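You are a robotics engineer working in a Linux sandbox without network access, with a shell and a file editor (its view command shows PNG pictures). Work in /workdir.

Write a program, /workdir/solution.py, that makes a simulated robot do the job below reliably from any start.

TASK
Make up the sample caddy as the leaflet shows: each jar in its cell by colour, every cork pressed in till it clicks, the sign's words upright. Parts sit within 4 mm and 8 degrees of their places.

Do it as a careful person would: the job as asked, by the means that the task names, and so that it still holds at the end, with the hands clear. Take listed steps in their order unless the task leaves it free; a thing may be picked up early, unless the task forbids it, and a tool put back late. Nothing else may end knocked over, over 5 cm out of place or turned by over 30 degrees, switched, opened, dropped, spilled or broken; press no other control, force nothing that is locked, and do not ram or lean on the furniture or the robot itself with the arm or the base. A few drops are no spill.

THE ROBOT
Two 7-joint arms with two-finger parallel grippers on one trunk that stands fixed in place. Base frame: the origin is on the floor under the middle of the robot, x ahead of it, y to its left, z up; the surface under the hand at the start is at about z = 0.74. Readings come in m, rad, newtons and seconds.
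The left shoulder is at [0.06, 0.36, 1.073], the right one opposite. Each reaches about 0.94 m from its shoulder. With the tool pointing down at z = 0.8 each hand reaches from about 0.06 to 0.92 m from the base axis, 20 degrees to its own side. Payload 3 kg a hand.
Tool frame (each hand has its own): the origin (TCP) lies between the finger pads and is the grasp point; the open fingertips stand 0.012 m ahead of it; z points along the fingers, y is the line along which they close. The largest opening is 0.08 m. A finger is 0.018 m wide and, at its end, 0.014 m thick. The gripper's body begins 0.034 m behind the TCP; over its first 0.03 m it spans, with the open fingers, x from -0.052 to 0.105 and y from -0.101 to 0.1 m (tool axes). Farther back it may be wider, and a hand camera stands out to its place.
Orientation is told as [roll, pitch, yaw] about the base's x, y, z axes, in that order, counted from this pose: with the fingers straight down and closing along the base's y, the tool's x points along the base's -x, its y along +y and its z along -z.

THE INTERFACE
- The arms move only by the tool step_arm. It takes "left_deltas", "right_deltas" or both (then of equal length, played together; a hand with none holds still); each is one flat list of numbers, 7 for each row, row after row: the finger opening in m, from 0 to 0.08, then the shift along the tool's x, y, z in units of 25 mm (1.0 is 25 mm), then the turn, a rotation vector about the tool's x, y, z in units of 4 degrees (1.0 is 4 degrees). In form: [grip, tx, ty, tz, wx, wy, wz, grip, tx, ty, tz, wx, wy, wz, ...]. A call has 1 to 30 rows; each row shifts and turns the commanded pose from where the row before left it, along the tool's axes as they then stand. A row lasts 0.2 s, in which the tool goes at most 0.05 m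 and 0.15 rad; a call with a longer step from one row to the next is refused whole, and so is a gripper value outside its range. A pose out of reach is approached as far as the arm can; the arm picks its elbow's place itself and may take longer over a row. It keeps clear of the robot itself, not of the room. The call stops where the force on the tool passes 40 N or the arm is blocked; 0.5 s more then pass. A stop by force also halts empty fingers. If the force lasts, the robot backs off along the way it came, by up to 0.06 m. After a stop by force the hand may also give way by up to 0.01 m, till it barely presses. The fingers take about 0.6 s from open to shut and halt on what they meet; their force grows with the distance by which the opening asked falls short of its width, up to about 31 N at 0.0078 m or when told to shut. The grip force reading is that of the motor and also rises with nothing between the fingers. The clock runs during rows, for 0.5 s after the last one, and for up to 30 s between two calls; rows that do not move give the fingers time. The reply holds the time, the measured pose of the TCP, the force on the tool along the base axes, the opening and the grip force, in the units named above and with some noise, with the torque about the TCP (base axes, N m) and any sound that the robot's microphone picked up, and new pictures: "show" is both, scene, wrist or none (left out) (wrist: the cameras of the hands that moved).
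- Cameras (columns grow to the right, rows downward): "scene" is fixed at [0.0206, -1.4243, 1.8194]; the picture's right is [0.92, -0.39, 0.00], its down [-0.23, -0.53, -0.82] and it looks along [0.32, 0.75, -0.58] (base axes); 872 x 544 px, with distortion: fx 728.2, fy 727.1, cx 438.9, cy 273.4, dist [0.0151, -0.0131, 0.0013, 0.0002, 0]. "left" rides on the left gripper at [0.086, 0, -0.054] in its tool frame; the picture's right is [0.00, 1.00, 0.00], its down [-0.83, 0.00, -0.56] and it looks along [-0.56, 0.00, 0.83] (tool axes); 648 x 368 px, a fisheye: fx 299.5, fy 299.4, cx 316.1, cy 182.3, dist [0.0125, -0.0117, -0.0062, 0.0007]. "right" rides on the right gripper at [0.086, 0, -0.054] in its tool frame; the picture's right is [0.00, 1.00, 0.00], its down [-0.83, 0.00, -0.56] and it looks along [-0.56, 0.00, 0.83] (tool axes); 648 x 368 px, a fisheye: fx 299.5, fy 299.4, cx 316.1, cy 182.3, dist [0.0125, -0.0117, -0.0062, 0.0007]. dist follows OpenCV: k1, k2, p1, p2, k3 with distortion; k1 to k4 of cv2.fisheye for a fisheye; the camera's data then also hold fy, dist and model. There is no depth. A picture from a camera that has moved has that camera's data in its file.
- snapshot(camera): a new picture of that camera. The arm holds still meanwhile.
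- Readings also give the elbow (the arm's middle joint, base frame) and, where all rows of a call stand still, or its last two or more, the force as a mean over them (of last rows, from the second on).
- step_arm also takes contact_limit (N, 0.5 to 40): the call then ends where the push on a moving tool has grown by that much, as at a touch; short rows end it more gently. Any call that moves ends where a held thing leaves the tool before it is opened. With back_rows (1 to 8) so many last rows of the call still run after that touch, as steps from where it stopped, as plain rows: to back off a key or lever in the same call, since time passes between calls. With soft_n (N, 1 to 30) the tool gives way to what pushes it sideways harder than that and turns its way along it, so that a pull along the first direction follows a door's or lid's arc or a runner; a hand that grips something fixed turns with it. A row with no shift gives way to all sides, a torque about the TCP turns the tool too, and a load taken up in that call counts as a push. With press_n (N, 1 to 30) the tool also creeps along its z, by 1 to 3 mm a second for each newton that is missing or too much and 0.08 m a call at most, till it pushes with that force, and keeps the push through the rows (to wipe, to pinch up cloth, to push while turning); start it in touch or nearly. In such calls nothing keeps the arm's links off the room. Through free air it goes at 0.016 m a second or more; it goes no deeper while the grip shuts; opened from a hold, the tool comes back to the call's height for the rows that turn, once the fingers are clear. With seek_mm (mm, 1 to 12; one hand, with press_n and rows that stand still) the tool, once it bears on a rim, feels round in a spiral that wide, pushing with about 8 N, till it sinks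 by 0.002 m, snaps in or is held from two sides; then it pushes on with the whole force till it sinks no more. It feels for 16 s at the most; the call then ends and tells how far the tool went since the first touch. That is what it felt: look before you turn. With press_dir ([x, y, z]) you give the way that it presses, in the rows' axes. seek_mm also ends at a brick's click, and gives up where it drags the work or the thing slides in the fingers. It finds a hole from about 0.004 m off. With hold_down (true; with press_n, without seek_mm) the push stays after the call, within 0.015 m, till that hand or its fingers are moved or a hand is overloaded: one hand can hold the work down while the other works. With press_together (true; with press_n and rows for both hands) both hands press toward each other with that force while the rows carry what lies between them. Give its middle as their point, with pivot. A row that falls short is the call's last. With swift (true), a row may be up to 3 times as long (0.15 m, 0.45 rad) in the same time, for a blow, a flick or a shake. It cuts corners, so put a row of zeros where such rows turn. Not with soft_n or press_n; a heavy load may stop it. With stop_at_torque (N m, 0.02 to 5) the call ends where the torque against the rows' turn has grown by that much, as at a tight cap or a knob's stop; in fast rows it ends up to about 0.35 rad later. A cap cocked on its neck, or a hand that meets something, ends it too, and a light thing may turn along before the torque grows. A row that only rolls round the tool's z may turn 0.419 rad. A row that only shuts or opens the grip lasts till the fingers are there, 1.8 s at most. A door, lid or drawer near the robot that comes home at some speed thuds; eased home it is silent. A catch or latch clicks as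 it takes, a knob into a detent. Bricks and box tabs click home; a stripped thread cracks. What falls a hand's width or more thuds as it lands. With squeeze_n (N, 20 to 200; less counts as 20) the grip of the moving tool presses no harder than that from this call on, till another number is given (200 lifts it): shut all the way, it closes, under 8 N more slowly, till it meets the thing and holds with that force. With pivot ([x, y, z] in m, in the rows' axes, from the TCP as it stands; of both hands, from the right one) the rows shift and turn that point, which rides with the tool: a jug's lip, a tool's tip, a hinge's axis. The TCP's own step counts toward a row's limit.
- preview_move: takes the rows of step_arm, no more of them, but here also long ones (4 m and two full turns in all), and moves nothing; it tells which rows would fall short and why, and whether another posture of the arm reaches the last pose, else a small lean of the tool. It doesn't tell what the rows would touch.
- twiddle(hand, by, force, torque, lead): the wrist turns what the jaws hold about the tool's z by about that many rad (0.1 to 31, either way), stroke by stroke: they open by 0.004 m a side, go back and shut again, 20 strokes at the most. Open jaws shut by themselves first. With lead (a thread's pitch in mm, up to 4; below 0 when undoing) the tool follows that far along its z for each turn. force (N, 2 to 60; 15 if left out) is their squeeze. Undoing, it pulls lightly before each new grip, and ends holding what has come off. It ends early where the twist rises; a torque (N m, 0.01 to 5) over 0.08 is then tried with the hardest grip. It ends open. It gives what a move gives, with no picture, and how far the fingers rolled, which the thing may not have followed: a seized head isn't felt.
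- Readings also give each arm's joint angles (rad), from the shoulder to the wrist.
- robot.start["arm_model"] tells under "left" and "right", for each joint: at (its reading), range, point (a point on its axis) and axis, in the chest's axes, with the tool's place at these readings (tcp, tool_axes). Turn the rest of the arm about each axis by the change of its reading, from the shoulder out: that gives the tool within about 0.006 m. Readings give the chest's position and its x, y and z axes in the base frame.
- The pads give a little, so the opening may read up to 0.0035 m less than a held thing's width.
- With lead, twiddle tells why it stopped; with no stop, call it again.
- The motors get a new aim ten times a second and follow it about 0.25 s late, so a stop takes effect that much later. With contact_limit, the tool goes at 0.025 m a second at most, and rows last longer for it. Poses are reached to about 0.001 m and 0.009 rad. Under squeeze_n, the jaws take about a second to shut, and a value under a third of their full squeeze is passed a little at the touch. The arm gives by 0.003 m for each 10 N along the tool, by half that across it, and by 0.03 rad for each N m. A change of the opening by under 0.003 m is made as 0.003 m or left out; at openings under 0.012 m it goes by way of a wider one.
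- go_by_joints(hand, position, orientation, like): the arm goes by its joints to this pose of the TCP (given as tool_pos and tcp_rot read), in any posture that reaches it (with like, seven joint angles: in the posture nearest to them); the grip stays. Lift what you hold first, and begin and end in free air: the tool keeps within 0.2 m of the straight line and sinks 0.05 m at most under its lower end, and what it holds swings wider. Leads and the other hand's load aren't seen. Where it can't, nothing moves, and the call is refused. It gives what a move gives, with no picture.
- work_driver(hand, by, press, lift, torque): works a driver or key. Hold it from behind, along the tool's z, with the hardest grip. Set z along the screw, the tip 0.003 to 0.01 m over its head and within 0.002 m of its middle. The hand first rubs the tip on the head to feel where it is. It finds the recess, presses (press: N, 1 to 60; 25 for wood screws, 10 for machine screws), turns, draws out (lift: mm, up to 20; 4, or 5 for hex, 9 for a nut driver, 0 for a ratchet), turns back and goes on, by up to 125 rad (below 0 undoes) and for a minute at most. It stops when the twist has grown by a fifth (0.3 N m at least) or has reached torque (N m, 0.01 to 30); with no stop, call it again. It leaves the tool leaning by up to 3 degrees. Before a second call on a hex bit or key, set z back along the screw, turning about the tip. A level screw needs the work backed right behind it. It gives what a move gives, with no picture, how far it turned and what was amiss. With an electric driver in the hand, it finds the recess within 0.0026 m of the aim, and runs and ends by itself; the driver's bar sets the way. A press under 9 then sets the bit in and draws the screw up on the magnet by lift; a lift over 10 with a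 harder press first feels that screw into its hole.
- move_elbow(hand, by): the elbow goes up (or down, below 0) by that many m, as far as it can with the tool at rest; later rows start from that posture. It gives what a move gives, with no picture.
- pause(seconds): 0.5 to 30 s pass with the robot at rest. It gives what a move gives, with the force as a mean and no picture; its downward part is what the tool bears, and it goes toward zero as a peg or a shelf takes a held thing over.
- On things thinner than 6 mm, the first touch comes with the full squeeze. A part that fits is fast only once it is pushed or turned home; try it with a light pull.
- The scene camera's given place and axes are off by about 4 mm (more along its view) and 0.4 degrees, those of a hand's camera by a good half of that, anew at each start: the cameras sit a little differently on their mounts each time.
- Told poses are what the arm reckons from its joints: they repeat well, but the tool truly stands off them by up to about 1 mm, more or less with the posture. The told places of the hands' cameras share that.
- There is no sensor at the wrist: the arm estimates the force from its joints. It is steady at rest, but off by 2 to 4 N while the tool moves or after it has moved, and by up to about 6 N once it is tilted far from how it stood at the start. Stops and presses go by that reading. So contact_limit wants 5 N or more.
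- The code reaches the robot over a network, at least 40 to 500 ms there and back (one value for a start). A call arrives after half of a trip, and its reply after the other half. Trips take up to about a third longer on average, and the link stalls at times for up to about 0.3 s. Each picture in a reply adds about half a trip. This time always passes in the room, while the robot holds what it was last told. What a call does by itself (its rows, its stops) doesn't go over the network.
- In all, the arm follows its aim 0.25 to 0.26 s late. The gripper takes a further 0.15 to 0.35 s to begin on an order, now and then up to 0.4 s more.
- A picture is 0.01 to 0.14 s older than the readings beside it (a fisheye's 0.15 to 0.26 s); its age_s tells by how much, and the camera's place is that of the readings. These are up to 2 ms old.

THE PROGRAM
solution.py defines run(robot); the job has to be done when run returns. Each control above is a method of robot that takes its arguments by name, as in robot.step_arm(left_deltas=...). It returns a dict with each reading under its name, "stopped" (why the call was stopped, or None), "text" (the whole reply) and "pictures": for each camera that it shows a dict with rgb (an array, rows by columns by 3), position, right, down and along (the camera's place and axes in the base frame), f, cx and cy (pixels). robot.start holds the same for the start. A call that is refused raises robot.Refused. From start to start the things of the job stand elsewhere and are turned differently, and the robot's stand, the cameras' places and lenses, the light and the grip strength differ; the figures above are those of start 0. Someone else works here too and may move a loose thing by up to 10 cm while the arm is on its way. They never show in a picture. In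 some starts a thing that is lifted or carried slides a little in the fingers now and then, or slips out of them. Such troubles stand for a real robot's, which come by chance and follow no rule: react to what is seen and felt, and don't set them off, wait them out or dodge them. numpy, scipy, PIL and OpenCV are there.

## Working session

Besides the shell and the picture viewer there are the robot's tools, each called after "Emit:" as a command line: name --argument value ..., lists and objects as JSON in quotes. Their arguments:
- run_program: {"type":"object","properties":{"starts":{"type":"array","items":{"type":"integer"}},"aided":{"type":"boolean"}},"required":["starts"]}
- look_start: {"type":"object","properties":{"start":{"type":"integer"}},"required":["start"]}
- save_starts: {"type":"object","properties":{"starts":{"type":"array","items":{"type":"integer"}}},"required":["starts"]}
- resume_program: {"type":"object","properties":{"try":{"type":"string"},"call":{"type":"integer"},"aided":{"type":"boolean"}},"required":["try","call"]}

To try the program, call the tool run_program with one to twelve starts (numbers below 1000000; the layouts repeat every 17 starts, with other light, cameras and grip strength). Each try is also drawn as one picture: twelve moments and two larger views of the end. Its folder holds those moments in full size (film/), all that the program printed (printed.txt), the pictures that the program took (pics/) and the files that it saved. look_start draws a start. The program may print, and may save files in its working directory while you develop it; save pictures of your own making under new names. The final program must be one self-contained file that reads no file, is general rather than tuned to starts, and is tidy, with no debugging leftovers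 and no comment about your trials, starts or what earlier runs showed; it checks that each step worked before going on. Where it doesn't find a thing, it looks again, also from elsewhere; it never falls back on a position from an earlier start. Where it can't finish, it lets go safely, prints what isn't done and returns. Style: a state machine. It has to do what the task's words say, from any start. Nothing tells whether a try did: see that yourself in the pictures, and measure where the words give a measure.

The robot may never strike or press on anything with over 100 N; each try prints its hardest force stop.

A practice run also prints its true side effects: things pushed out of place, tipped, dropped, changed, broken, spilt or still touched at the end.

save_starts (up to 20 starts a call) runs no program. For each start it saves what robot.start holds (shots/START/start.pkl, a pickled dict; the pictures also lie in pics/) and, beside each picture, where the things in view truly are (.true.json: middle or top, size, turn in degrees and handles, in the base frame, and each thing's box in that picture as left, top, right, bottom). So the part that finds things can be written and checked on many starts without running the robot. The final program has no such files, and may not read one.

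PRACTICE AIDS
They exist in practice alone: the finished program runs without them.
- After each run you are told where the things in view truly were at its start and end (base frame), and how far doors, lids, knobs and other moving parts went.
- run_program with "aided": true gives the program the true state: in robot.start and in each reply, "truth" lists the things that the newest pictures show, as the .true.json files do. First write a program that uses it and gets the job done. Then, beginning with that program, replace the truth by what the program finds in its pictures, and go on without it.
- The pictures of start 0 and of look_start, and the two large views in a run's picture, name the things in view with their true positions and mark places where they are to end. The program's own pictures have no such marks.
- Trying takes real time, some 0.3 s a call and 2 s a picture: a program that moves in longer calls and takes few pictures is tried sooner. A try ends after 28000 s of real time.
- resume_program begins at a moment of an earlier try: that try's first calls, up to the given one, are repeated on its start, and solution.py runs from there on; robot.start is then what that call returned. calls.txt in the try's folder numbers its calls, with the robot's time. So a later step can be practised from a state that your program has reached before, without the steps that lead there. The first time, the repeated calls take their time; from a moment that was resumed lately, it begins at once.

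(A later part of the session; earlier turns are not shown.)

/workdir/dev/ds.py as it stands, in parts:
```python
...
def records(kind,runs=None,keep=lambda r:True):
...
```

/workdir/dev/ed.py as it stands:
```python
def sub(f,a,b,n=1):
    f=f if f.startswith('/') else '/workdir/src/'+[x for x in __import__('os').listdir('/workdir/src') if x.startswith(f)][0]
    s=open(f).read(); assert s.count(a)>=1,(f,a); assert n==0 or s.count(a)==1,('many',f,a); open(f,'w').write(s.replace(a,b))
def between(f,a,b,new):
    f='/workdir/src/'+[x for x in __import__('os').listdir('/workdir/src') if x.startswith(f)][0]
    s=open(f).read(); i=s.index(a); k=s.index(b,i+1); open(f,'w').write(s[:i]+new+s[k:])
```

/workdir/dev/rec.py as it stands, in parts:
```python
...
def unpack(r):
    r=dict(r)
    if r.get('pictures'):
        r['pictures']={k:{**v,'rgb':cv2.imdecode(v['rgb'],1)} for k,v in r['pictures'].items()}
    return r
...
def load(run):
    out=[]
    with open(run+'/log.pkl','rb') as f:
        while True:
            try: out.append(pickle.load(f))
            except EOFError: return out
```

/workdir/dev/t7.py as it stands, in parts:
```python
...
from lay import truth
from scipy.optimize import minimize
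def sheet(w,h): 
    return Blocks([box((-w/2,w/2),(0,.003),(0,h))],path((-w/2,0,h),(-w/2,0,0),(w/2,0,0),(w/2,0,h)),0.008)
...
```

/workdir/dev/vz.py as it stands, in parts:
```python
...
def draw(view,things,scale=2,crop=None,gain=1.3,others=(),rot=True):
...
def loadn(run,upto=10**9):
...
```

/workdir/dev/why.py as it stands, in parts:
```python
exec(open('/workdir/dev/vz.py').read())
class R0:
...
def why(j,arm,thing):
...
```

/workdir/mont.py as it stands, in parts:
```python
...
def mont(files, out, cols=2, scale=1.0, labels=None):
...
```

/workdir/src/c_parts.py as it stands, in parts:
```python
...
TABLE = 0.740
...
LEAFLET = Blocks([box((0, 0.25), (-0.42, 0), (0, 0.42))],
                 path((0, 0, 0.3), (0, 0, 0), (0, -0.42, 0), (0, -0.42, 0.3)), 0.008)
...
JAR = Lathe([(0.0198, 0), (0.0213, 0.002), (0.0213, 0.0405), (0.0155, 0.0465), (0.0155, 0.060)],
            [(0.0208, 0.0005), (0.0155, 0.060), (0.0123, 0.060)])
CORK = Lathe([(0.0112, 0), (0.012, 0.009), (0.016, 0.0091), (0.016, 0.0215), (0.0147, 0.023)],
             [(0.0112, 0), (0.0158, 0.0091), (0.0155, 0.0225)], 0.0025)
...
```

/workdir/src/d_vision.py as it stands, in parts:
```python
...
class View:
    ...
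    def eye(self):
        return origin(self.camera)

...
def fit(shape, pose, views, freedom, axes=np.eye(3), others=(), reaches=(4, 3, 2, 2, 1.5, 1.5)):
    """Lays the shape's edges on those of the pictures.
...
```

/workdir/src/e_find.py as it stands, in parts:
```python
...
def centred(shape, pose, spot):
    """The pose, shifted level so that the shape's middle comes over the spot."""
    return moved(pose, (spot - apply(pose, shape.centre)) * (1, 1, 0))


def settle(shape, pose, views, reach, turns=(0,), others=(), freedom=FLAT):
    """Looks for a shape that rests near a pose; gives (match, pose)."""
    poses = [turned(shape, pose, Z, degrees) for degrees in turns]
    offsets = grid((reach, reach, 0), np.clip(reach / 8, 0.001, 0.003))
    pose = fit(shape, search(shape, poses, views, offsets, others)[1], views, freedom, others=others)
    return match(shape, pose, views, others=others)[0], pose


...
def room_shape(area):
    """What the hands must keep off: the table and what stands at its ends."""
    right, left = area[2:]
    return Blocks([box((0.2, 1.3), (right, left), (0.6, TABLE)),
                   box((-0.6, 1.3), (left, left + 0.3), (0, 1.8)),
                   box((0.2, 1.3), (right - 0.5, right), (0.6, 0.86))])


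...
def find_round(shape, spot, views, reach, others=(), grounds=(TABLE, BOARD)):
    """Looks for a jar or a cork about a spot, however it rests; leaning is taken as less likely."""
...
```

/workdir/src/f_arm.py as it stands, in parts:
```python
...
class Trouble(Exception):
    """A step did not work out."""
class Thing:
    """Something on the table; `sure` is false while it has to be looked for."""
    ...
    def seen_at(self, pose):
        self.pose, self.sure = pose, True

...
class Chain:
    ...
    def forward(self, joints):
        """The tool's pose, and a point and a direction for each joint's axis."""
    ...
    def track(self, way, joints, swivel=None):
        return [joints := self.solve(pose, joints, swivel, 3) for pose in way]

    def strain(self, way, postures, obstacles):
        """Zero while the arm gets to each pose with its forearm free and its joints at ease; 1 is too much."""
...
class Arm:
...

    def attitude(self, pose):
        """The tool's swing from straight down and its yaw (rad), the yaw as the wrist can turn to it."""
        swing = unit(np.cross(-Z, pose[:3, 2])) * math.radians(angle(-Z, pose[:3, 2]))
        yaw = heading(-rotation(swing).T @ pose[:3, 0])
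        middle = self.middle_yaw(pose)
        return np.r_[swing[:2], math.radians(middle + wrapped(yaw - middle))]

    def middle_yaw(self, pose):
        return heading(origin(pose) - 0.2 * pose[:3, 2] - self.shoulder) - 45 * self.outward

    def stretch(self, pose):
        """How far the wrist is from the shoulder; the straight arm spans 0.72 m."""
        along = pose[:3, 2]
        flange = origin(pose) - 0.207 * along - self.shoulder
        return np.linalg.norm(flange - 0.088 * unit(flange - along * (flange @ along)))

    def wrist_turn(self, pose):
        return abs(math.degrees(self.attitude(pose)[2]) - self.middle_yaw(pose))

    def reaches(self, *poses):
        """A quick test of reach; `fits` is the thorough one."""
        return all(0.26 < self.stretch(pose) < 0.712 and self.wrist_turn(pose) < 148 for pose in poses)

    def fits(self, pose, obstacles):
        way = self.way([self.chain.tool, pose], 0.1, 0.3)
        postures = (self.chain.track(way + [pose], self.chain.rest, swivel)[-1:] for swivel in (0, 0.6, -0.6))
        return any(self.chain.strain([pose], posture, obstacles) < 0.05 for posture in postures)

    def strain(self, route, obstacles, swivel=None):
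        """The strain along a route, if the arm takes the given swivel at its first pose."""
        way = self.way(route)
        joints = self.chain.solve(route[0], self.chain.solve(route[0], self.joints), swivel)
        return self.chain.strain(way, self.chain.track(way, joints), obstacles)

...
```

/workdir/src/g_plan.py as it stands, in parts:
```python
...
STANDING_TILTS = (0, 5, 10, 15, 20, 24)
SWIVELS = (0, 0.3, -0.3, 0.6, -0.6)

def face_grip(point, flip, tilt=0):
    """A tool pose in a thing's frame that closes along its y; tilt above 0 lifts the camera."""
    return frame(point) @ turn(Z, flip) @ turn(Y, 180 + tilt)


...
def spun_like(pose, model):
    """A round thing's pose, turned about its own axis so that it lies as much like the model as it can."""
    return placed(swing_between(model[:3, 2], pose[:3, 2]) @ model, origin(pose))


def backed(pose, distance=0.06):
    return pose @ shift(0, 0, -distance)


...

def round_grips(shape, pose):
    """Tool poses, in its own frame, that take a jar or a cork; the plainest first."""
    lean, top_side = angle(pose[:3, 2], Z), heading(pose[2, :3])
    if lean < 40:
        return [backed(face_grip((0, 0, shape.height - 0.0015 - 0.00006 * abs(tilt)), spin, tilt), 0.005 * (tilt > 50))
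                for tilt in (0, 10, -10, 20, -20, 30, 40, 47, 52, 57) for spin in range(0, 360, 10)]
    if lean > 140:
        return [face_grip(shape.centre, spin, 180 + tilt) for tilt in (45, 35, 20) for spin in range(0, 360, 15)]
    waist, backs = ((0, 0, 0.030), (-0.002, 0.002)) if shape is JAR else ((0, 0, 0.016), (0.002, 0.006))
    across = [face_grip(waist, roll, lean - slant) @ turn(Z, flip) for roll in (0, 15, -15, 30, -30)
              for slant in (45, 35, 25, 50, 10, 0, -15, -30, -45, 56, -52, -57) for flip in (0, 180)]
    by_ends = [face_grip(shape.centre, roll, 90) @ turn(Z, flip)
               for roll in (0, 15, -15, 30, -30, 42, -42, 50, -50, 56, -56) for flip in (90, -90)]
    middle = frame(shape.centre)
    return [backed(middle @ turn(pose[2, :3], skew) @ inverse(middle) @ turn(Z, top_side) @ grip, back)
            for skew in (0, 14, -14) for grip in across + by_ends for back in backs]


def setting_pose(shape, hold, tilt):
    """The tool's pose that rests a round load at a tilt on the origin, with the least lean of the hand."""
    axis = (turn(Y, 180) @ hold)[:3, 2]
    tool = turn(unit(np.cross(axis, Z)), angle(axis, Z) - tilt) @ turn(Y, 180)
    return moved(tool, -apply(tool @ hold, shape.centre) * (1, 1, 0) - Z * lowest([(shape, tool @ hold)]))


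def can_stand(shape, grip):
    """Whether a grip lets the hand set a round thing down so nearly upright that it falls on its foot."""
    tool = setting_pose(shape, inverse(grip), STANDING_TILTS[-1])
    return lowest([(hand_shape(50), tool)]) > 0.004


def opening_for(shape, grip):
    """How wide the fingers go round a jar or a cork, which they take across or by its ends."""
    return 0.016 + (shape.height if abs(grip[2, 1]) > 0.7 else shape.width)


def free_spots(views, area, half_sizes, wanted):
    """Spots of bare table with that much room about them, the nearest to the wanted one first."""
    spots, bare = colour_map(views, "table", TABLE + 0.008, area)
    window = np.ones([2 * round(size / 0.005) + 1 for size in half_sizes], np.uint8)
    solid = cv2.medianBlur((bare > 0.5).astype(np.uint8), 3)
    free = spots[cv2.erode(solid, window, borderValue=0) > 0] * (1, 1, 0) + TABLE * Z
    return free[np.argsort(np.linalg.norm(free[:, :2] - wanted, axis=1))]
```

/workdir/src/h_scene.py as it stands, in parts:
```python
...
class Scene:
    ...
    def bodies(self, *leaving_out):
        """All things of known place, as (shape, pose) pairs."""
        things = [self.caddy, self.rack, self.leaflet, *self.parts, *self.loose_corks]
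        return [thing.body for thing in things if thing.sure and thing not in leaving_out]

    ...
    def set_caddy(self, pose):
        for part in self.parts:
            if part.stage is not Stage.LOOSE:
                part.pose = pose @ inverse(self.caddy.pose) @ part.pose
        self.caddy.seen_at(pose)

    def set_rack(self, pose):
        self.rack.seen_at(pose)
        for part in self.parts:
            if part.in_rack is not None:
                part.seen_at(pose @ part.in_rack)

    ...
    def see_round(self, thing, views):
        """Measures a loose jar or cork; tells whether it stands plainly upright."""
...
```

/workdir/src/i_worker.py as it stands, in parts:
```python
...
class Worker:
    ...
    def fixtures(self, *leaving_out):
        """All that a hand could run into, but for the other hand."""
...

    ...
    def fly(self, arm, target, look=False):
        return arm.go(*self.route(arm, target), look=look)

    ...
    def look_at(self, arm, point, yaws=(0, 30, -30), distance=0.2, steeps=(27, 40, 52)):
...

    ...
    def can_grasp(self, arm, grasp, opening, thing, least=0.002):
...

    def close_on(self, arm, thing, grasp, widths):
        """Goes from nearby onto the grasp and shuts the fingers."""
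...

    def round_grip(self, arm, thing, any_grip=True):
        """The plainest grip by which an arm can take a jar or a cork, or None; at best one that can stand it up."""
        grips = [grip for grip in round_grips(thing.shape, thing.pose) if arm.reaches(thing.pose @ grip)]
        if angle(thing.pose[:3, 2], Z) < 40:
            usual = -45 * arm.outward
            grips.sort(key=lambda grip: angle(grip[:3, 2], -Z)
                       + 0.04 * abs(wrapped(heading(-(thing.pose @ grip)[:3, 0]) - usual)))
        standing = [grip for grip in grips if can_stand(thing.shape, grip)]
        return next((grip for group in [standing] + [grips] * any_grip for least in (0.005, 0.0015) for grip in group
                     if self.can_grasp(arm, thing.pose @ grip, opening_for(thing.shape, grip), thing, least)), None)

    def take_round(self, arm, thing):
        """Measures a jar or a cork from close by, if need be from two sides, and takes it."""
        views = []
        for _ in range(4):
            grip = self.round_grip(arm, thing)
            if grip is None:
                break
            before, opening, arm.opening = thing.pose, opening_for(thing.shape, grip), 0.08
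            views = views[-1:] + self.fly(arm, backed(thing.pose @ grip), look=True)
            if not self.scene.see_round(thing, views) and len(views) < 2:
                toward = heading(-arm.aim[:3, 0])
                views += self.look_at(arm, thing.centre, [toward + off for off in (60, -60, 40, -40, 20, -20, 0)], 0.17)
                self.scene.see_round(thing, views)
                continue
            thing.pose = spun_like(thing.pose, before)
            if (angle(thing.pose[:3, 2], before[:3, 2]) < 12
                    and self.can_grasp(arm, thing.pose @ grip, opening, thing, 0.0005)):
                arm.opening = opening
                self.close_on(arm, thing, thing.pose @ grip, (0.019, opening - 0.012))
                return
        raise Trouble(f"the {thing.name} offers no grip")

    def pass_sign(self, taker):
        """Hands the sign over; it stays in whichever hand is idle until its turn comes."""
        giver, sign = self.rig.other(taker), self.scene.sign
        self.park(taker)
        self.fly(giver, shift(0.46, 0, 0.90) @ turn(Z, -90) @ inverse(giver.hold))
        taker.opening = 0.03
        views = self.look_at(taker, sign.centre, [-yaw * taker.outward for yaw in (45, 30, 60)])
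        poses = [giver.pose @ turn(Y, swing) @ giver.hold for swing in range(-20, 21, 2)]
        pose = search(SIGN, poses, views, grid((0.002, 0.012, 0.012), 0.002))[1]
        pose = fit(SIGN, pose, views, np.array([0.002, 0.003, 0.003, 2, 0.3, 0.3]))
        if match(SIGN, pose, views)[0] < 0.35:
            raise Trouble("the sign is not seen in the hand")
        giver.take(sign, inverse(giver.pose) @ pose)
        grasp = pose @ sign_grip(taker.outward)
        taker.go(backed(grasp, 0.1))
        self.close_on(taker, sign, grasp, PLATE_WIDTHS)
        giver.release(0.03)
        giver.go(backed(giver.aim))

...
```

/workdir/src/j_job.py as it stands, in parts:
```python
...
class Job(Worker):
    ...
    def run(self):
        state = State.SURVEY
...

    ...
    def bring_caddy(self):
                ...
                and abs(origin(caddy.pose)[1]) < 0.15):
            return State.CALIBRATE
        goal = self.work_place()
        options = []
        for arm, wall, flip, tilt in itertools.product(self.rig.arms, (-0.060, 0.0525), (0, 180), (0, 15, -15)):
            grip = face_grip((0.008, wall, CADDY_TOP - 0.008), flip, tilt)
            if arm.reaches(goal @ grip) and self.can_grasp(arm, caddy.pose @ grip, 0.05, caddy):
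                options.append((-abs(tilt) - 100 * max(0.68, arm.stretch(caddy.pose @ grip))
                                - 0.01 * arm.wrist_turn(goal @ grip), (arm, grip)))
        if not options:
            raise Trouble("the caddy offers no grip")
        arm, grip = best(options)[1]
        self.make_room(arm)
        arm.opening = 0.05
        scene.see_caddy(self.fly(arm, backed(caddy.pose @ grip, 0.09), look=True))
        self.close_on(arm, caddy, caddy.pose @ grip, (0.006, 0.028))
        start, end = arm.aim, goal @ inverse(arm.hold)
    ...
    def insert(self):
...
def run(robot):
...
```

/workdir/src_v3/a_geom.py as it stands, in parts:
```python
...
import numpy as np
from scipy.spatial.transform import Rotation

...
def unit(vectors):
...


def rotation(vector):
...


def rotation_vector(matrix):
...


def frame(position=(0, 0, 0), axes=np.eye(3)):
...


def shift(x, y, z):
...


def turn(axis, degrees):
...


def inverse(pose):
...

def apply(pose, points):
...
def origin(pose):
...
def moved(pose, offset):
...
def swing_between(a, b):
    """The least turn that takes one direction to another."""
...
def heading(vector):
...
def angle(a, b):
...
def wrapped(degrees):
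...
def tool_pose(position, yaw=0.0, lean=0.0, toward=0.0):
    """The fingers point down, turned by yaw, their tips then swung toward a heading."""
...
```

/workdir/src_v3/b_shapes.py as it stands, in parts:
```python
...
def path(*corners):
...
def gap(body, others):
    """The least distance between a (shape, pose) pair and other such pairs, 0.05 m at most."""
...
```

```bash
cd /workdir; cat > /tmp/e3.py <<'EOF'
import sys; sys.path.insert(0,'/workdir/dev')
from ed import *
sub('g_','((0, 0, 0.016), (0.002, 0.006))','((0, 0, 0.016), (0.002, 0.006, 0.009))')
between('g_','def opening_for(','def free_spots','''def width_in(shape, grip):
    """A jar's or a cork's width between the fingers, which take it across or by its ends."""
    return shape.height if abs(grip[2, 1]) > 0.7 else shape.width


''')
sub('g_','SWIVELS = ','''
# How much wider than a round thing the fingers open, and the room that the hand then keeps; the roomiest first.
CLEARANCES = ((0.016, 0.005), (0.016, 0.0015), (0.008, 0.001))
SWIVELS = ''')
between('i_','    def round_grip(','    def pass_sign','''    def round_grip(self, arm, thing, any_grip=True):
        """The plainest (grip, opening) that takes a jar or a cork, or None; at best one that can stand it up."""
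        shape, pose = thing.body
        grips = [grip for grip in round_grips(shape, pose) if arm.reaches(pose @ grip)]
        if angle(pose[:3, 2], Z) < 40:
            usual = -45 * arm.outward
            grips.sort(key=lambda grip: angle(grip[:3, 2], -Z) + 0.04 * abs(wrapped(heading(-(pose @ grip)[:3, 0]) - usual)))
        grips.sort(key=lambda grip: max(0.70, arm.stretch(pose @ grip)))
        standing = [grip for grip in grips if can_stand(shape, grip)]
        for group, (spare, least) in itertools.product([standing] + [grips] * any_grip, CLEARANCES):
            for grip in group:
                if self.can_grasp(arm, pose @ grip, width_in(shape, grip) + spare, thing, least):
                    return grip, width_in(shape, grip) + spare
        return None

    def take_round(self, arm, thing):
        """Measures a jar or a cork from close by, if need be from two sides, and takes it."""
        views = []
        for _ in range(4):
            grip, opening = self.round_grip(arm, thing) or (None, None)
            if grip is None:
                break
            before, arm.opening = thing.pose, 0.08
            views = views[-1:] + self.fly(arm, backed(thing.pose @ grip), look=True)
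            if not self.scene.see_round(thing, views) and len(views) < 2:
                toward = heading(-arm.aim[:3, 0])
                views += self.look_at(arm, thing.centre, [toward + off for off in (60, -60, 40, -40, 20, -20, 0)], 0.17)
                self.scene.see_round(thing, views)
                continue
            thing.pose = spun_like(thing.pose, before)
            if (angle(thing.pose[:3, 2], before[:3, 2]) < 12
                    and self.can_grasp(arm, thing.pose @ grip, opening, thing, 0.0)):
                arm.opening = opening
                self.close_on(arm, thing, thing.pose @ grip, (0.019, width_in(thing.shape, grip) + 0.004))
                return
        raise Trouble(f"the {thing.name} offers no grip")

''')
sub('f_','self.stretch(pose) < 0.712','self.stretch(pose) < 0.716')
EOF
python3 /tmp/e3.py; cat > dev/t23.py <<'EOF'
exec(open('/workdir/dev/why.py').read().split("if __name__")[0])
D=pickle.load(open('/workdir/dev/layouts.pkl','rb'))
def job(k,near=0,aside=0):
    d=D[k]; L=loadn(d['run'],0); j=Job(R0(unpack(L[0][2]))); sc=j.scene
    sc.room=[(room_shape(d['area']),np.eye(4))]; sc.boards=d['boards']; sc.area=d['area']
    rk=d['rack']; sc.leaflet.seen_at(shift(*(origin(rk)[:2]+[.029,.45]),TABLE)@turn(Y,28))
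    rk=moved(rk,X*(min(origin(rk)[0],.835)-origin(rk)[0]-near)-aside*Y); sc.set_rack(rk)
    for p in [*sc.dividers,sc.sign]: p.in_rack=None; p.sure=False
    sc.set_caddy(shift(.41,.02,TABLE)@turn(Z,-90)); return j
def cork(x,y,tilt,h,shape=CORK):
    P=turn(Z,h)@turn(Y,tilt); P=moved(P,Z*(TABLE-apply(P,shape.skin)[:,2].min())); return Thing('cork',shape,centred(shape,P,np.array([x,y,0])))
def tell(j,t,arm=None):
    g=j.round_grip(arm or j.right,t)
    if g is None: return '     --     '
    g,o=g; G=t.pose@g; return 'L%02.0f%s%.3f%s%02.0f'%(angle(G[:3,2],-Z),'s' if can_stand(t.shape,g) else 't',(arm or j.right).stretch(G),'E' if abs(g[2,1])>.7 else 'a',(o-width_in(t.shape,g))*1000)
if __name__=='__main__':
  for k,x,y,tilt,hs in [(3,.893,-.395,0,[0]),(9,.865,-.044,0,[0]),(13,.869,-.369,0,[0]),(10,.907,-.324,0,[0]),(10,.926,-.236,0,[0]),(7,.944,-.431,93,[-10,0,10]),
      (0,.894,-.285,93,[-10,0,10]),(5,.884,-.381,92,[0,90,180]),(6,.893,-.421,92,[0,90,180])]:
    for near,aside in ((0,0),(.06,0),(.1,0)):
        j=job(k,near,aside); t0=time.time()
        print(k,x,y,tilt,near,*[tell(j,cork(x,y,tilt,h)) for h in hs],'%.1fs'%(time.time()-t0),flush=True)
EOF
time python3 dev/t23.py
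```

```text
3 0.893 -0.395 0 0 L20s0.697a16 0.1s
3 0.893 -0.395 0 0.06 L20s0.697a16 0.0s
3 0.893 -0.395 0 0.1 L20s0.697a16 0.0s
9 0.865 -0.044 0 0 L52s0.695a16 0.1s
9 0.865 -0.044 0 0.06 L52s0.695a16 0.1s
9 0.865 -0.044 0 0.1 L52s0.695a16 0.1s
13 0.869 -0.369 0 0 L10s0.698a16 0.1s
13 0.869 -0.369 0 0.06 L10s0.699a16 0.1s
13 0.869 -0.369 0 0.1 L10s0.699a16 0.1s
10 0.907 -0.324 0 0 L20s0.710a16 0.2s
10 0.907 -0.324 0 0.06 L20s0.710a16 0.2s
10 0.907 -0.324 0 0.1 L20s0.710a16 0.4s
10 0.926 -0.236 0 0      --      0.5s
10 0.926 -0.236 0 0.06      --      0.5s
10 0.926 -0.236 0 0.1      --      0.5s
7 0.944 -0.431 93 0      --           --           --      3.1s
7 0.944 -0.431 93 0.06      --           --           --      5.2s
7 0.944 -0.431 93 0.1      --           --           --      5.7s
0 0.894 -0.285 93 0      --           --           --      14.7s
0 0.894 -0.285 93 0.06      --           --           --      13.7s
0 0.894 -0.285 93 0.1      --           --           --      13.6s
5 0.884 -0.381 92 0 L15t0.700a16 L15t0.697E16 L10t0.706a16 6.8s
5 0.884 -0.381 92 0.06 L15t0.700a16 L18s0.696a16 L10s0.706a16 3.0s
5 0.884 -0.381 92 0.1 L15t0.700a16 L18s0.696a16 L45s0.648a16 2.2s
6 0.893 -0.421 92 0 L15t0.711a16 L15t0.706E16 L18t0.706a16 8.7s
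6 0.893 -0.421 92 0.06 L30t0.680a16 L18s0.706a16 L25s0.680a16 1.6s
6 0.893 -0.421 92 0.1 L30t0.680a16 L18s0.706a16 L45s0.659a16 0.7s
real	1m25.137s
user	1m23.846s
sys	0m0.172s
```

```bash
cd /workdir; cat > dev/t29.py <<'EOF'
exec(open('/workdir/dev/t23.py').read().split("if __name__=='__main__'")[0])
from scipy.optimize import differential_evolution as de
def opt(j,t,kind,spare,back,lim,skewmax):
    arm=j.right; obs=j.fixtures(t); P=t.pose; top=heading(P[2,:3]); lean=angle(P[:3,2],Z)
    def G(p):
        if kind=='up': return P@face_grip((0,0,.016),p[0],p[1])@turn(X,p[2])@shift(p[3]/1e3,0,-back)
        m=frame(CORK.centre)
        g=face_grip((0,0,.016),p[0],lean-p[1]) if kind=='a' else face_grip(CORK.centre,p[0],90)@turn(Z,90)@turn(X,p[1])
        return P@m@turn(P[2,:3],p[2])@inverse(m)@turn(Z,top)@g@shift(p[3]/1e3,0,-back)
    w=(.023 if kind=='E' else .032)+spare
    def f(p):
        g=G(p); return -gap(arm.bodies(g,w)[0],obs)+5*max(0,arm.stretch(g)-lim)
    b={'up':[(0,360),(0,75),(-skewmax,skewmax),(-4,4)],'a':[(-40,40),(-70,70),(-skewmax,skewmax),(-4,4)],'E':[(-70,70),(-10,10),(-skewmax,skewmax),(-4,4)]}[kind]
    r=de(f,b,popsize=10,maxiter=25,seed=1,polish=False); g=G(r.x)
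    names=['room']+['board']*len(j.scene.boards)+[x.name for x in [j.scene.caddy,j.scene.rack,j.scene.leaflet,*j.scene.parts] if x.sure]
    print('   ',kind,spare,back,lim,skewmax,'gap %.1f'%(-r.fun*1e3),r.x.round(0),'lean %.0f toward %.0f st %.3f'%(angle(g[:3,2],-Z),heading(g[:3,2]),arm.stretch(g)),{n:round(gap(arm.bodies(g,w)[0],[o])*1e3,1) for n,o in zip(names,obs) if gap(arm.bodies(g,w)[0],[o])<.01},flush=True)
for k,x,y,tilt,kinds in [(10,.926,-.236,0,['up']),(7,.944,-.431,93,'aE'),(0,.894,-.285,93,'aE')]:
    j=job(k,.1,0); t=cork(x,y,tilt,0); print(k,origin(j.scene.leaflet.pose),origin(j.scene.rack.pose))
    for kind in kinds:
        for spare,back,lim,sk in ((.008,.006,.712,10),(.008,.009,.716,25)): opt(j,t,kind,spare,back,lim,sk)
EOF
time python3 dev/t29.py
```

```text
10 [0.8638 0.2265 0.74  ] [ 0.7348 -0.2235  0.748 ]
    up 0.008 0.006 0.712 10 gap 8.5 [227.  56.   0.   4.] lean 56 toward 47 st 0.711 {'room': np.float64(8.5), 'leaflet': np.float64(9.4)}
    up 0.008 0.009 0.716 25 gap 10.2 [230.  57.  -0.   4.] lean 57 toward 50 st 0.711 {}
7 [0.9129 0.1759 0.74  ] [ 0.735  -0.2741  0.748 ]
    a 0.008 0.006 0.712 10 gap -6.6 [ -0. -47.  -7.  -4.] lean 47 toward -7 st 0.714 {'room': np.float64(2.7)}
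    a 0.008 0.009 0.716 25 gap 10.6 [ -0. -44.  -5.   4.] lean 44 toward -5 st 0.715 {}
    E 0.008 0.006 0.712 10 gap -265.4 [-41.  10.  10.   3.] lean 41 toward -68 st 0.766 {'room': np.float64(5.6)}
    E 0.008 0.009 0.716 25 gap -90.7 [-56.  10.  25.   3.] lean 56 toward -55 st 0.736 {'room': np.float64(8.6)}
0 [0.8622 0.1769 0.74  ] [ 0.7332 -0.2731  0.748 ]
    a 0.008 0.006 0.712 10 gap 0.5 [  6. -58.  10.   2.] lean 58 toward 13 st 0.673 {'room': np.float64(0.7), 'leaflet': np.float64(0.5)}
    a 0.008 0.009 0.716 25 gap 5.2 [  5. -55.  25.   1.] lean 55 toward 28 st 0.666 {'room': np.float64(5.2), 'leaflet': np.float64(5.2), 'spoon': np.float64(9.7)}
    E 0.008 0.006 0.712 10 gap -29.1 [ 27.  10. -10.   1.] lean 28 toward 64 st 0.719 {'room': np.float64(3.6)}
    E 0.008 0.009 0.716 25 gap 10.9 [ 26.   5. -25.  -4.] lean 26 toward 61 st 0.716 {}
real	0m35.607s
user	0m35.345s
sys	0m0.101s
```

```bash
cd /workdir; cat > dev/t30.py <<'EOF'
exec(open('/workdir/dev/t23.py').read().split("if __name__=='__main__'")[0])
j=job(10,.1,0); t=cork(.926,-.236,0,0); arm=j.right; obs=j.fixtures(t)
print(arm.chain.low,arm.chain.high)
def info(G):
    way=arm.way([arm.chain.tool,G],.1,.3)
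    print('st %.3f %.3f %.3f'%tuple(arm.stretch(p) for p in (G,backed(G),moved(G,.04*Z))),'turn %.0f'%arm.wrist_turn(G),'gaps',[round(gap(arm.bodies(backed(G,b),.04)[0],obs)*1e3,1) for b in (0,.02,.05)])
    for sw in (0,.6,-.6):
        q=arm.chain.track(way+[G],arm.chain.rest,sw)[-1:]; print('  ',sw,'%.2f'%arm.chain.strain([G],q,obs),q[0].round(2),np.linalg.norm(origin(arm.chain.forward(q[0])[0])-origin(G)).round(4))
for spin,tilt,a,b in ((227,56,4,6),(210,56,4,6),(200,56,4,9)):
    info(t.pose@face_grip((0,0,.016),spin,tilt)@shift(a/1e3,0,-b/1e3))
j=job(7,.1,0); t=cork(.944,-.431,93,0); arm=j.right; obs=j.fixtures(t)
for fl in (0,180):
  for sl in (-44,-50): info(t.pose@turn(Z,heading(t.pose[2,:3]))@face_grip((0,0,.016),0,93-sl)@shift(.004,0,-.009)@turn(Z,fl))
EOF
time python3 dev/t30.py
```

```text
[-2.8623 -1.7279 -2.8623  0.1047 -2.8623 -0.576  -3.6477] [2.8623 1.7279 2.8623 3.0369 2.8623 3.1241 2.0769]
st 0.710 0.667 0.700 turn 178 gaps [np.float64(8.5), np.float64(19.7), np.float64(29.1)]
   0 0.00 [ 0.09  1.46 -0.    0.68  1.32  0.61  1.41] 0.0002
   0.6 0.00 [-0.15  1.51  0.6   0.75  0.6   0.43  1.55] 0.0001
   -0.6 0.00 [ 0.3   1.52 -0.6   0.69  1.91  0.79  1.41] 0.0002
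st 0.701 0.647 0.689 turn 162 gaps [np.float64(-2.6), np.float64(11.5), np.float64(21.6)]
   0 1.00 [ 0.17  1.41 -0.    0.77  1.52  0.29 -4.86] 0.0007
   0.6 4.12 [-0.28  1.46  0.61  1.13 -0.52 -0.12 -3.51] 0.035
   -0.6 1.00 [ 0.42  1.48 -0.6   0.8   2.05  0.5  -4.8 ] 0.0005
st 0.699 0.642 0.686 turn 150 gaps [np.float64(-6.9), np.float64(6.5), np.float64(19.3)]
   0 1.00 [ 0.22  1.44 -0.    0.73  1.56  0.11 -4.78] 0.0009
   0.6 2.60 [-0.21  1.59  0.6   0.81 -0.9  -0.07 -3.05] 0.0008
   -0.6 1.00 [ 0.46  1.5  -0.6   0.78  2.07  0.32 -4.69] 0.0006
st 0.715 0.663 0.704 turn 140 gaps [np.float64(10.6), np.float64(25.0), np.float64(46.6)]
   0 1.74 [-0.07  1.51 -0.    0.68  0.24  0.19 -3.43] 0.0005
   0.6 1.90 [-0.32  1.61  0.6   0.6  -0.85  0.28 -2.97] 0.0008
   -0.6 1.38 [ 0.14  1.62 -0.6   0.56  1.13  0.34 -3.7 ] 0.0009
st 0.714 0.658 0.702 turn 141 gaps [np.float64(10.5), np.float64(23.4), np.float64(42.6)]
   0 2.29 [-0.04  1.53 -0.    0.68  0.49  0.07 -3.65] 0.0007
   0.6 2.52 [-0.32  1.65  0.6   0.58 -0.94  0.16 -2.89] 0.0002
   -0.6 2.01 [ 0.15  1.65 -0.6   0.53  1.31  0.24 -3.86] 0.0003
st 0.715 0.663 0.704 turn 40 gaps [np.float64(-21.5), np.float64(-7.1), np.float64(14.4)]
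   0 1.75 [-0.07  1.51 -0.    0.67  0.24  0.2  -0.29] 0.0001
   0.6 1.92 [-0.31  1.62  0.6   0.59 -0.84  0.29  0.17] 0.0003
   -0.6 1.06 [ 0.14  1.62 -0.6   0.55  1.11  0.35 -0.54] 0.0004
st 0.714 0.658 0.702 turn 39 gaps [np.float64(-32.2), np.float64(-19.3), np.float64(-0.0)]
   0 1.96 [-0.04  1.54 -0.    0.67  0.48  0.07 -0.51] 0.0003
   0.6 2.51 [-0.33  1.65  0.6   0.58 -0.94  0.16  0.25] 0.0003
   -0.6 1.35 [ 0.15  1.65 -0.6   0.53  1.32  0.24 -0.72] 0.0004
real	0m0.917s
user	0m0.840s
sys	0m0.055s
```

```bash
cd /workdir; cat > /tmp/e4.py <<'EOF'
import sys; sys.path.insert(0,'/workdir/dev')
from ed import *
sub('a_','from scipy.spatial','from scipy.optimize import minimize\nfrom scipy.spatial')
# ---- reach
between('f_','    def attitude(','    def fits(','''    def attitude(self, pose):
        """The tool's swing from straight down and its yaw (rad), the yaw as the wrist can turn to it."""
        swing = swing_between(-Z, pose[:3, 2])[:3, :3]
        middle = heading(swing.T @ self.wrist(pose)[1]) - 45 * self.outward
        return np.r_[rotation_vector(swing)[:2], math.radians(middle + self.wrist_turn(pose))]

    def wrist(self, pose):
        """The wrist's place from the shoulder, and the way from it to the tool's axis."""
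        along = pose[:3, 2]
        flange = origin(pose) - 0.207 * along - self.shoulder
        out = unit(flange - along * (flange @ along))
        return flange - 0.088 * out, out

    def stretch(self, pose):
        """How far the wrist is from the shoulder; the straight arm spans 0.72 m."""
        return np.linalg.norm(self.wrist(pose)[0])

    def wrist_turn(self, pose):
        """About how far the last joint stands from the middle of its range."""
        return wrapped(heading(-self.wrist(pose)[1] @ pose[:3, :3]) + 45 * self.outward)

    def reaches(self, *poses):
        """A quick test of reach; `fits` is the thorough one."""
        return all(0.26 < self.stretch(pose) < 0.716 and abs(self.wrist_turn(pose)) < 152 for pose in poses)

''')
sub('j_','- 0.01 * arm.wrist_turn(goal @ grip)','- 0.01 * abs(arm.wrist_turn(goal @ grip))')
# ---- grips
between('g_','def round_grips(','def setting_pose','''def round_grips(shape, pose):
    """Tool poses, in its own frame, that take a jar or a cork; the plainest first."""
    lean, top_side = angle(pose[:3, 2], Z), heading(pose[2, :3])
    if lean < 40:
        return [face_grip((0, 0, shape.height - 0.0015 - 0.00006 * abs(tilt)), spin, tilt)
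                for tilt in (0, 10, -10, 20, -20, 30, 40, 47, 52) for spin in range(0, 360, 10)]
    if lean > 140:
        return [face_grip(shape.centre, spin, 180 + tilt) for tilt in (45, 35, 20) for spin in range(0, 360, 15)]
    waist, backs = ((0, 0, 0.030), (-0.002, 0.002)) if shape is JAR else ((0, 0, 0.016), (0.002, 0.005))
    across = [face_grip(waist, roll, lean - slant) @ turn(Z, flip) for roll in (0, 15, -15, 30, -30)
              for slant in (45, 35, 25, 50, 10, 0, -15, -30, -45) for flip in (0, 180)]
    by_ends = [face_grip(shape.centre, roll, 90) @ turn(Z, flip)
               for roll in (0, 15, -15, 30, -30, 45, -45) for flip in (90, -90)]
    return [backed(turn(Z, top_side) @ grip, back) for grip in across + by_ends for back in backs]


def varied_grip(shape, pose, grip, changes):
    """A grip on a round thing that is rolled, swung, skewed, shifted and drawn back, each by -1 to 1."""
    roll, swing, skew, aside, back = changes * (12, 12, 25, 0.004, 0.004)
    middle = frame(shape.centre)
    return (middle @ turn(pose[2, :3], skew) @ turn(Z, roll) @ inverse(middle) @ grip
            @ turn(Y, swing) @ shift(aside, 0, -back))


''')
sub('g_','''
# How much wider than a round thing the fingers open, and the room that the hand then keeps; the roomiest first.
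CLEARANCES = ((0.016, 0.005), (0.016, 0.0015), (0.008, 0.001))
''','')
between('i_','    def round_grip(','    def take_round','''    def round_grip(self, arm, thing, any_grip=True):
        """The plainest (grip, opening) that takes a jar or a cork, or None; at best one that can stand it up."""
        shape, pose = thing.body
        grips = [grip for grip in round_grips(shape, pose) if arm.stretch(pose @ grip) < 0.705 and arm.reaches(pose @ grip)]
        if angle(pose[:3, 2], Z) < 40:
            usual = -45 * arm.outward
            grips.sort(key=lambda grip: angle(grip[:3, 2], -Z) + 0.04 * abs(wrapped(heading(-(pose @ grip)[:3, 0]) - usual)))
        standing = [grip for grip in grips if can_stand(shape, grip)]
        for group, least in itertools.product([standing] + [grips] * any_grip, (0.005, 0.002)):
            for grip in group:
                if self.can_grasp(arm, pose @ grip, width_in(shape, grip) + 0.016, thing, least):
                    return grip, width_in(shape, grip) + 0.016
        return None

    def cramped_grip(self, arm, thing):
        """A (grip, opening) for a thing that is far off or hemmed in: the likeliest grips are bent to fit."""
        (shape, pose), obstacles = thing.body, self.fixtures(thing)

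        def cost(changes, grip):
            grasp = pose @ varied_grip(shape, pose, grip, changes)
            room = gap(arm.bodies(grasp, width_in(shape, grip) + 0.010)[0], obstacles)
            return (0.0006 * changes @ changes - min(room, 0.007) + 100 * max(0, arm.stretch(grasp) - 0.708) ** 2
                    + 0.0005 * max(0, abs(arm.wrist_turn(grasp)) - 140))

        grips = [grip for grip in round_grips(shape, pose) if arm.stretch(pose @ grip) < 0.735]
        for grip in sorted(grips, key=lambda each: cost(np.eye(5)[4], each))[:6]:
            changes = minimize(cost, np.eye(5)[4], (grip,), "Powell", bounds=[(-1, 1)] * 5,
                               options=dict(xtol=0.1, ftol=0.02, maxfev=160)).x
            bent, opening = varied_grip(shape, pose, grip, changes), width_in(shape, grip) + 0.010
            if self.can_grasp(arm, pose @ bent, opening, thing):
                return bent, opening
        return None

''')
EOF
python3 /tmp/e4.py; cat > dev/t31.py <<'EOF'
exec(open('/workdir/dev/t23.py').read().split("if __name__=='__main__'")[0])
j=job(10); arm=j.right
for yaw in (0,45,120,-60): P=tool_pose((.5,-.36,.8),yaw); print(yaw,arm.wrist_turn(P),np.degrees(arm.attitude(P)),j.left.wrist_turn(moved(P,.72*Y)))
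def tell2(j,t):
    t0=time.time(); g=j.cramped_grip(j.right,t); dt=time.time()-t0
    if g is None: return '     --  %.1fs   '%dt
    g,o=g; G=t.pose@g; return 'L%02.0f>%.0f st%.3f %s gap%.1f turn%.0f %.1fs|'%(angle(G[:3,2],-Z),heading(G[:3,2]),j.right.stretch(G),'E' if abs(g[2,1])>.7 else 'a',1e3*gap(j.right.bodies(G,o)[0],j.fixtures(t)),j.right.wrist_turn(G),dt)
for k,x,y,tilt,hs in [(10,.907,-.324,0,[0]),(10,.926,-.236,0,[0]),(7,.944,-.431,93,[-10,0,10]),(0,.894,-.285,93,[-10,0,10]),(5,.884,-.381,92,[0,90,180]),(6,.893,-.421,92,[0,90,180])]:
    j=job(k); j.scene.set_rack(moved(j.scene.rack.pose,-Z))
    print(k,x,y,tilt,*[tell2(j,cork(x,y,tilt,h)) for h in hs],flush=True)
EOF
time python3 dev/t31.py
```

```text
0 -44.98385139315863 [ 0. -0.  0.] 45.016138042703005
45 0.016148606841341007 [ 0. -0. 45.] 90.016138042703
120 75.01614860684134 [  0.   0. 120.] 165.016138042703
-60 -104.98385139315863 [ -0.  -0. -60.] -14.983861957296995
10 0.907 -0.324 0 L21>0 st0.708 a gap7.1 turn132 0.6s|
10 0.926 -0.236 0 L59>47 st0.710 a gap6.7 turn-144 0.6s|
7 0.944 -0.431 93 L49>-13 st0.714 a gap7.0 turn110 1.2s| L47>-3 st0.713 a gap7.0 turn140 0.4s| L48>-3 st0.713 a gap7.0 turn140 0.4s|
0 0.894 -0.285 93      --  1.9s         --  2.2s    L29>46 st0.700 a gap4.3 turn-5 0.7s|
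5 0.884 -0.381 92 L15>0 st0.702 a gap7.0 turn137 0.4s| L15>-8 st0.697 E gap7.0 turn136 0.3s| L45>-0 st0.647 a gap7.0 turn138 0.5s|
6 0.893 -0.421 92 L30>-4 st0.678 a gap7.1 turn140 0.3s| L15>-7 st0.707 E gap7.0 turn139 0.3s| L25>0 st0.680 a gap7.0 turn-39 0.4s|
real	0m11.382s
user	0m11.196s
sys	0m0.104s
```

```bash
cd /workdir; cat > /tmp/e5.py <<'EOF'
import sys; sys.path.insert(0,'/workdir/dev')
from ed import *
between('i_','''        grips = [grip for grip in round_grips(shape, pose) if arm.stretch(pose @ grip) < 0.735]''','''            bent, opening =''','''        trials = [(np.array([0, 0, skew, 0, 1]), grip) for grip in round_grips(shape, pose) for skew in (0, 0.8, -0.8)
                  if arm.stretch(pose @ grip) < 0.745]
        for changes, grip in sorted(trials, key=lambda trial: cost(*trial))[:8]:
            changes = minimize(cost, changes, (grip,), "Powell", bounds=[(-1, 1)] * 5,
                               options=dict(xtol=0.1, ftol=0.02, maxfev=160)).x
''')
EOF
python3 /tmp/e5.py; cat >> dev/t31.py <<'EOF'
exec(open('/workdir/dev/ds.py').read().split('\n',1)[1])
for r in records('see_round',runs=(34,41,44),keep=lambda r:r['name']=='cork' and r['pose'][0,3]>.87):
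    s,P=find_round(CORK,apply(r.pose,CORK.centre),r.views,.016,r.others); k=int(r.run[9:])%17
    j=job(k); j.scene.set_rack(moved(j.scene.rack.pose,-Z)); t=Thing('c',CORK,P); l0=j.scene.leaflet.pose; j.scene.leaflet.pose=settle(LEAFLET,l0,r.views,.012,others=r.bodies)[1]
    print(r.tag,'%.2f'%s,t.centre,'%.0f %.0f'%(angle(P[:3,2],Z),heading(P[:3,2])),origin(j.scene.leaflet.pose)-origin(l0),tell2(j,t))
EOF
time python3 dev/t31.py | tail -22
```

```text
34:325 0.74 [ 0.8942 -0.2848  0.756 ] 93 -3 [0.003  0.0019 0.    ]      --  3.9s   
34:332 0.74 [ 0.8937 -0.2852  0.7565] 93 -2 [0.0031 0.0017 0.    ]      --  3.9s   
34:362 0.75 [ 0.8939 -0.2848  0.7562] 93 -2 [0.0017 0.0029 0.    ] L29>28 st0.687 a gap2.5 turn-20 1.0s|
34:369 0.71 [ 0.8938 -0.2849  0.7569] 93 -2 [0.003  0.0018 0.    ] L28>35 st0.689 a gap3.4 turn-19 1.9s|
34:379 0.71 [ 0.8939 -0.2849  0.756 ] 93 -2 [0.0026 0.0019 0.    ]      --  3.9s   
34:416 0.72 [ 0.8935 -0.2851  0.7569] 93 -2 [0.003  0.0015 0.    ]      --  4.1s   
41:356 0.70 [ 0.9439 -0.4306  0.7559] 94 -2 [0.004  0.0103 0.    ] L48>-3 st0.713 a gap7.0 turn140 0.7s|
41:363 0.72 [ 0.9438 -0.4311  0.7545] 93 -8 [0.0026 0.0102 0.    ] L54>-23 st0.714 a gap6.6 turn85 1.0s|
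41:404 0.62 [ 0.9442 -0.432   0.7567] 92 -4 [0.0023 0.0097 0.    ] L47>-5 st0.713 a gap7.0 turn135 0.6s|
41:411 0.62 [ 0.9433 -0.4306  0.7558] 93 0 [0.0037 0.0116 0.    ] L47>-3 st0.712 a gap7.0 turn138 0.7s|
41:445 0.72 [ 0.9441 -0.4307  0.7569] 92 -3 [0.0043 0.0092 0.    ] L47>-4 st0.712 a gap7.0 turn137 0.6s|
41:452 0.67 [ 0.9432 -0.4315  0.7567] 93 -5 [0.0023 0.01   0.    ] L47>-5 st0.712 a gap7.0 turn134 0.5s|
44:324 0.85 [ 0.9247 -0.2369  0.7525] 0 -114 [-0.0049  0.0001  0.    ] L60>47 st0.710 a gap7.2 turn-143 1.0s|
44:370 0.85 [ 0.9251 -0.2373  0.7526] 0 -143 [-0.0035  0.0005  0.    ] L58>47 st0.709 a gap7.0 turn-145 0.8s|
44:377 0.86 [ 0.9248 -0.2376  0.7531] 0 -137 [-0.0027  0.0002  0.    ] L58>48 st0.710 a gap7.0 turn-144 0.8s|
44:404 0.83 [ 0.9273 -0.236   0.7502] 0 -158 [-0.0024  0.0107  0.    ] L57>45 st0.710 a gap7.0 turn-147 0.8s|
44:411 0.86 [ 0.9252 -0.2371  0.753 ] 0 -132 [-0.0009  0.0104  0.    ] L59>47 st0.710 a gap7.1 turn-144 1.0s|
44:418 0.85 [ 0.9252 -0.237   0.753 ] 0 -133 [-0.0009  0.0101  0.    ] L59>47 st0.710 a gap7.2 turn-144 1.0s|
44:452 0.87 [ 0.9248 -0.2373  0.7527] 0 -156 [-0.0018  0.0006  0.    ] L57>48 st0.710 a gap7.1 turn-145 0.8s|
44:459 0.87 [ 0.9254 -0.2369  0.7514] 0 -155 [-0.0023  0.0005  0.    ] L58>47 st0.710 a gap7.1 turn-145 1.0s|
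44:490 0.87 [ 0.9256 -0.2369  0.7522] 0 -156 [-0.0014  0.0102  0.    ] L57>47 st0.710 a gap7.1 turn-146 0.8s|
44:497 0.87 [ 0.9256 -0.2374  0.752 ] 0 -157 [-0.0019  0.0002  0.    ] L57>47 st0.709 a gap7.0 turn-146 0.8s|
real	1m10.787s
user	1m10.557s
sys	0m0.183s
```

```bash
cd /workdir; cat > /tmp/e6.py <<'EOF'
import sys; sys.path.insert(0,'/workdir/dev')
from ed import *
between('g_','def varied_grip(','def setting_pose','''def bent_grip(grip, changes):
    """A grip on a round thing after three turns and two shifts, each from -1 to 1 of what the pads forgive."""
    slack = 20 if abs(grip[2, 1]) > 0.7 else 9
    return grip @ frame(axes=rotation(np.radians(changes[:3] * (slack, 12, slack)))) @ shift(
        0.004 * changes[3], 0, -0.004 * changes[4])


''')
between('g_','def width_in(','def free_spots','''def width_in(shape, grip):
    """The opening that just goes round a thing."""
    return 2 * abs(apply(inverse(grip), shape.skin)[:, 1]).max()


''')
between('i_','    def cramped_grip(','    def take_round','''    def cramped_grip(self, arm, thing):
        """A (grip, opening) for a thing that is far off or hemmed in: the likeliest grips are bent to fit."""
        (shape, pose), obstacles = thing.body, self.fixtures(thing)

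        def bent(changes, grip):
            grip = bent_grip(grip, changes)
            return grip, width_in(shape, grip) + 0.009

        def cost(changes, grip):
            grip, opening = bent(changes, grip)
            room = gap(arm.bodies(pose @ grip, opening)[0], obstacles)
            return (0.0005 * changes @ changes - min(room, 0.007) + 100 * max(0, arm.stretch(pose @ grip) - 0.708) ** 2
                    + 0.0005 * max(0, abs(arm.wrist_turn(pose @ grip)) - 140))

        trials = [(np.array([tip, 0, skew, 0, 1]), grip) for grip in round_grips(shape, pose)
                  for tip, skew in itertools.product((0.7, -0.7), repeat=2)]
        trials = [trial for trial in trials if arm.stretch(pose @ bent_grip(*trial[::-1])) < 0.725]
        for changes, grip in sorted(trials, key=lambda trial: cost(*trial))[:8]:
            grip, opening = bent(minimize(cost, changes, (grip,), "Powell", bounds=[(-1, 1)] * 5,
                                          options=dict(xtol=0.1, ftol=0.02, maxfev=160)).x, grip)
            if self.can_grasp(arm, pose @ grip, opening, thing):
                return grip, opening
        return None

''')
EOF
python3 /tmp/e6.py; sed -i "s/^j=job(10); arm=j.right/j=job(10); arm=j.right/; /^for yaw in/d" dev/t31.py; sed -i "s/keep=lambda r:r\['name'\]=='cork' and r\['pose'\]\[0,3\]>.87/keep=lambda r:r['name']=='cork' and r['pose'][0,3]>.87 and r['n']<420/" dev/t31.py
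cat >> dev/t31.py <<'EOF'
    if r.tag in('41:356','44:404','34:325'): ims=globals().get('ims',[])+[draw(v,[(LEAFLET,j.scene.leaflet.pose)],1,None,1.0,r.bodies) for v in r.views]
mont(ims,'/workdir/v/a.png',2,1)
EOF
time python3 dev/t31.py
```

```text
10 0.907 -0.324 0 L21>-13 st0.708 a gap7.0 turn109 1.0s|
10 0.926 -0.236 0 L59>46 st0.709 a gap6.9 turn-144 0.9s|
7 0.944 -0.431 93      --  2.6s    L48>-3 st0.713 a gap7.0 turn140 0.5s| L47>-2 st0.713 a gap7.0 turn140 0.5s|
0 0.894 -0.285 93 L22>47 st0.708 E gap7.0 turn22 0.9s|      --  3.0s         --  3.1s   
5 0.884 -0.381 92 L15>0 st0.701 a gap7.1 turn137 0.8s| L45>-3 st0.651 E gap7.0 turn131 1.0s| L43>1 st0.647 a gap7.2 turn140 1.3s|
6 0.893 -0.421 92 L30>-0 st0.680 a gap7.0 turn140 0.8s| L45>-3 st0.661 E gap7.0 turn137 0.8s| L45>-2 st0.657 a gap7.0 turn140 1.2s|
34:305 0.67 [ 0.8936 -0.2849  0.7564] 93 -2 [0.0029 0.0017 0.    ] L22>45 st0.709 E gap7.0 turn24 1.6s|
34:318 0.72 [ 0.8942 -0.2846  0.7552] 93 -1 [0.0022 0.0022 0.    ]      --  2.8s   
34:325 0.74 [ 0.8942 -0.2848  0.756 ] 93 -3 [0.003  0.0019 0.    ] L25>51 st0.708 E gap7.0 turn26 1.3s|
34:332 0.74 [ 0.8937 -0.2852  0.7565] 93 -2 [0.0031 0.0017 0.    ] L21>44 st0.709 E gap7.0 turn23 1.4s|
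34:362 0.75 [ 0.8939 -0.2848  0.7562] 93 -2 [0.0017 0.0029 0.    ] L23>47 st0.708 E gap7.0 turn25 1.4s|
34:369 0.71 [ 0.8938 -0.2849  0.7569] 93 -2 [0.003  0.0018 0.    ] L22>47 st0.708 E gap7.0 turn25 1.3s|
34:379 0.71 [ 0.8939 -0.2849  0.756 ] 93 -2 [0.0026 0.0019 0.    ] L25>51 st0.708 E gap7.0 turn26 1.5s|
34:416 0.72 [ 0.8935 -0.2851  0.7569] 93 -2 [0.003  0.0015 0.    ] L22>47 st0.708 E gap7.0 turn25 1.1s|
41:356 0.70 [ 0.9439 -0.4306  0.7559] 94 -2 [0.004  0.0103 0.    ] L49>-4 st0.714 a gap7.0 turn140 1.0s|
41:363 0.72 [ 0.9438 -0.4311  0.7545] 93 -8 [0.0026 0.0102 0.    ] L50>-15 st0.714 a gap7.0 turn109 0.5s|
41:404 0.62 [ 0.9442 -0.432   0.7567] 92 -4 [0.0023 0.0097 0.    ] L47>-4 st0.713 a gap7.0 turn136 0.5s|
41:411 0.62 [ 0.9433 -0.4306  0.7558] 93 0 [0.0037 0.0116 0.    ] L47>-5 st0.714 a gap7.0 turn140 0.7s|
44:324 0.85 [ 0.9247 -0.2369  0.7525] 0 -114 [-0.0049  0.0001  0.    ] L57>47 st0.709 a gap7.0 turn-145 0.9s|
44:370 0.85 [ 0.9251 -0.2373  0.7526] 0 -143 [-0.0035  0.0005  0.    ] L57>47 st0.710 a gap7.0 turn-144 0.8s|
44:377 0.86 [ 0.9248 -0.2376  0.7531] 0 -137 [-0.0027  0.0002  0.    ] L59>48 st0.710 a gap6.9 turn-140 0.8s|
44:404 0.83 [ 0.9273 -0.236   0.7502] 0 -158 [-0.0024  0.0107  0.    ] L57>44 st0.710 a gap7.0 turn-146 0.9s|
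44:411 0.86 [ 0.9252 -0.2371  0.753 ] 0 -132 [-0.0009  0.0104  0.    ] L57>47 st0.709 a gap7.1 turn-144 0.9s|
44:418 0.85 [ 0.9252 -0.237   0.753 ] 0 -133 [-0.0009  0.0101  0.    ] L57>46 st0.709 a gap7.0 turn-144 0.8s|
real	0m50.677s
user	0m50.460s
sys	0m0.164s
```

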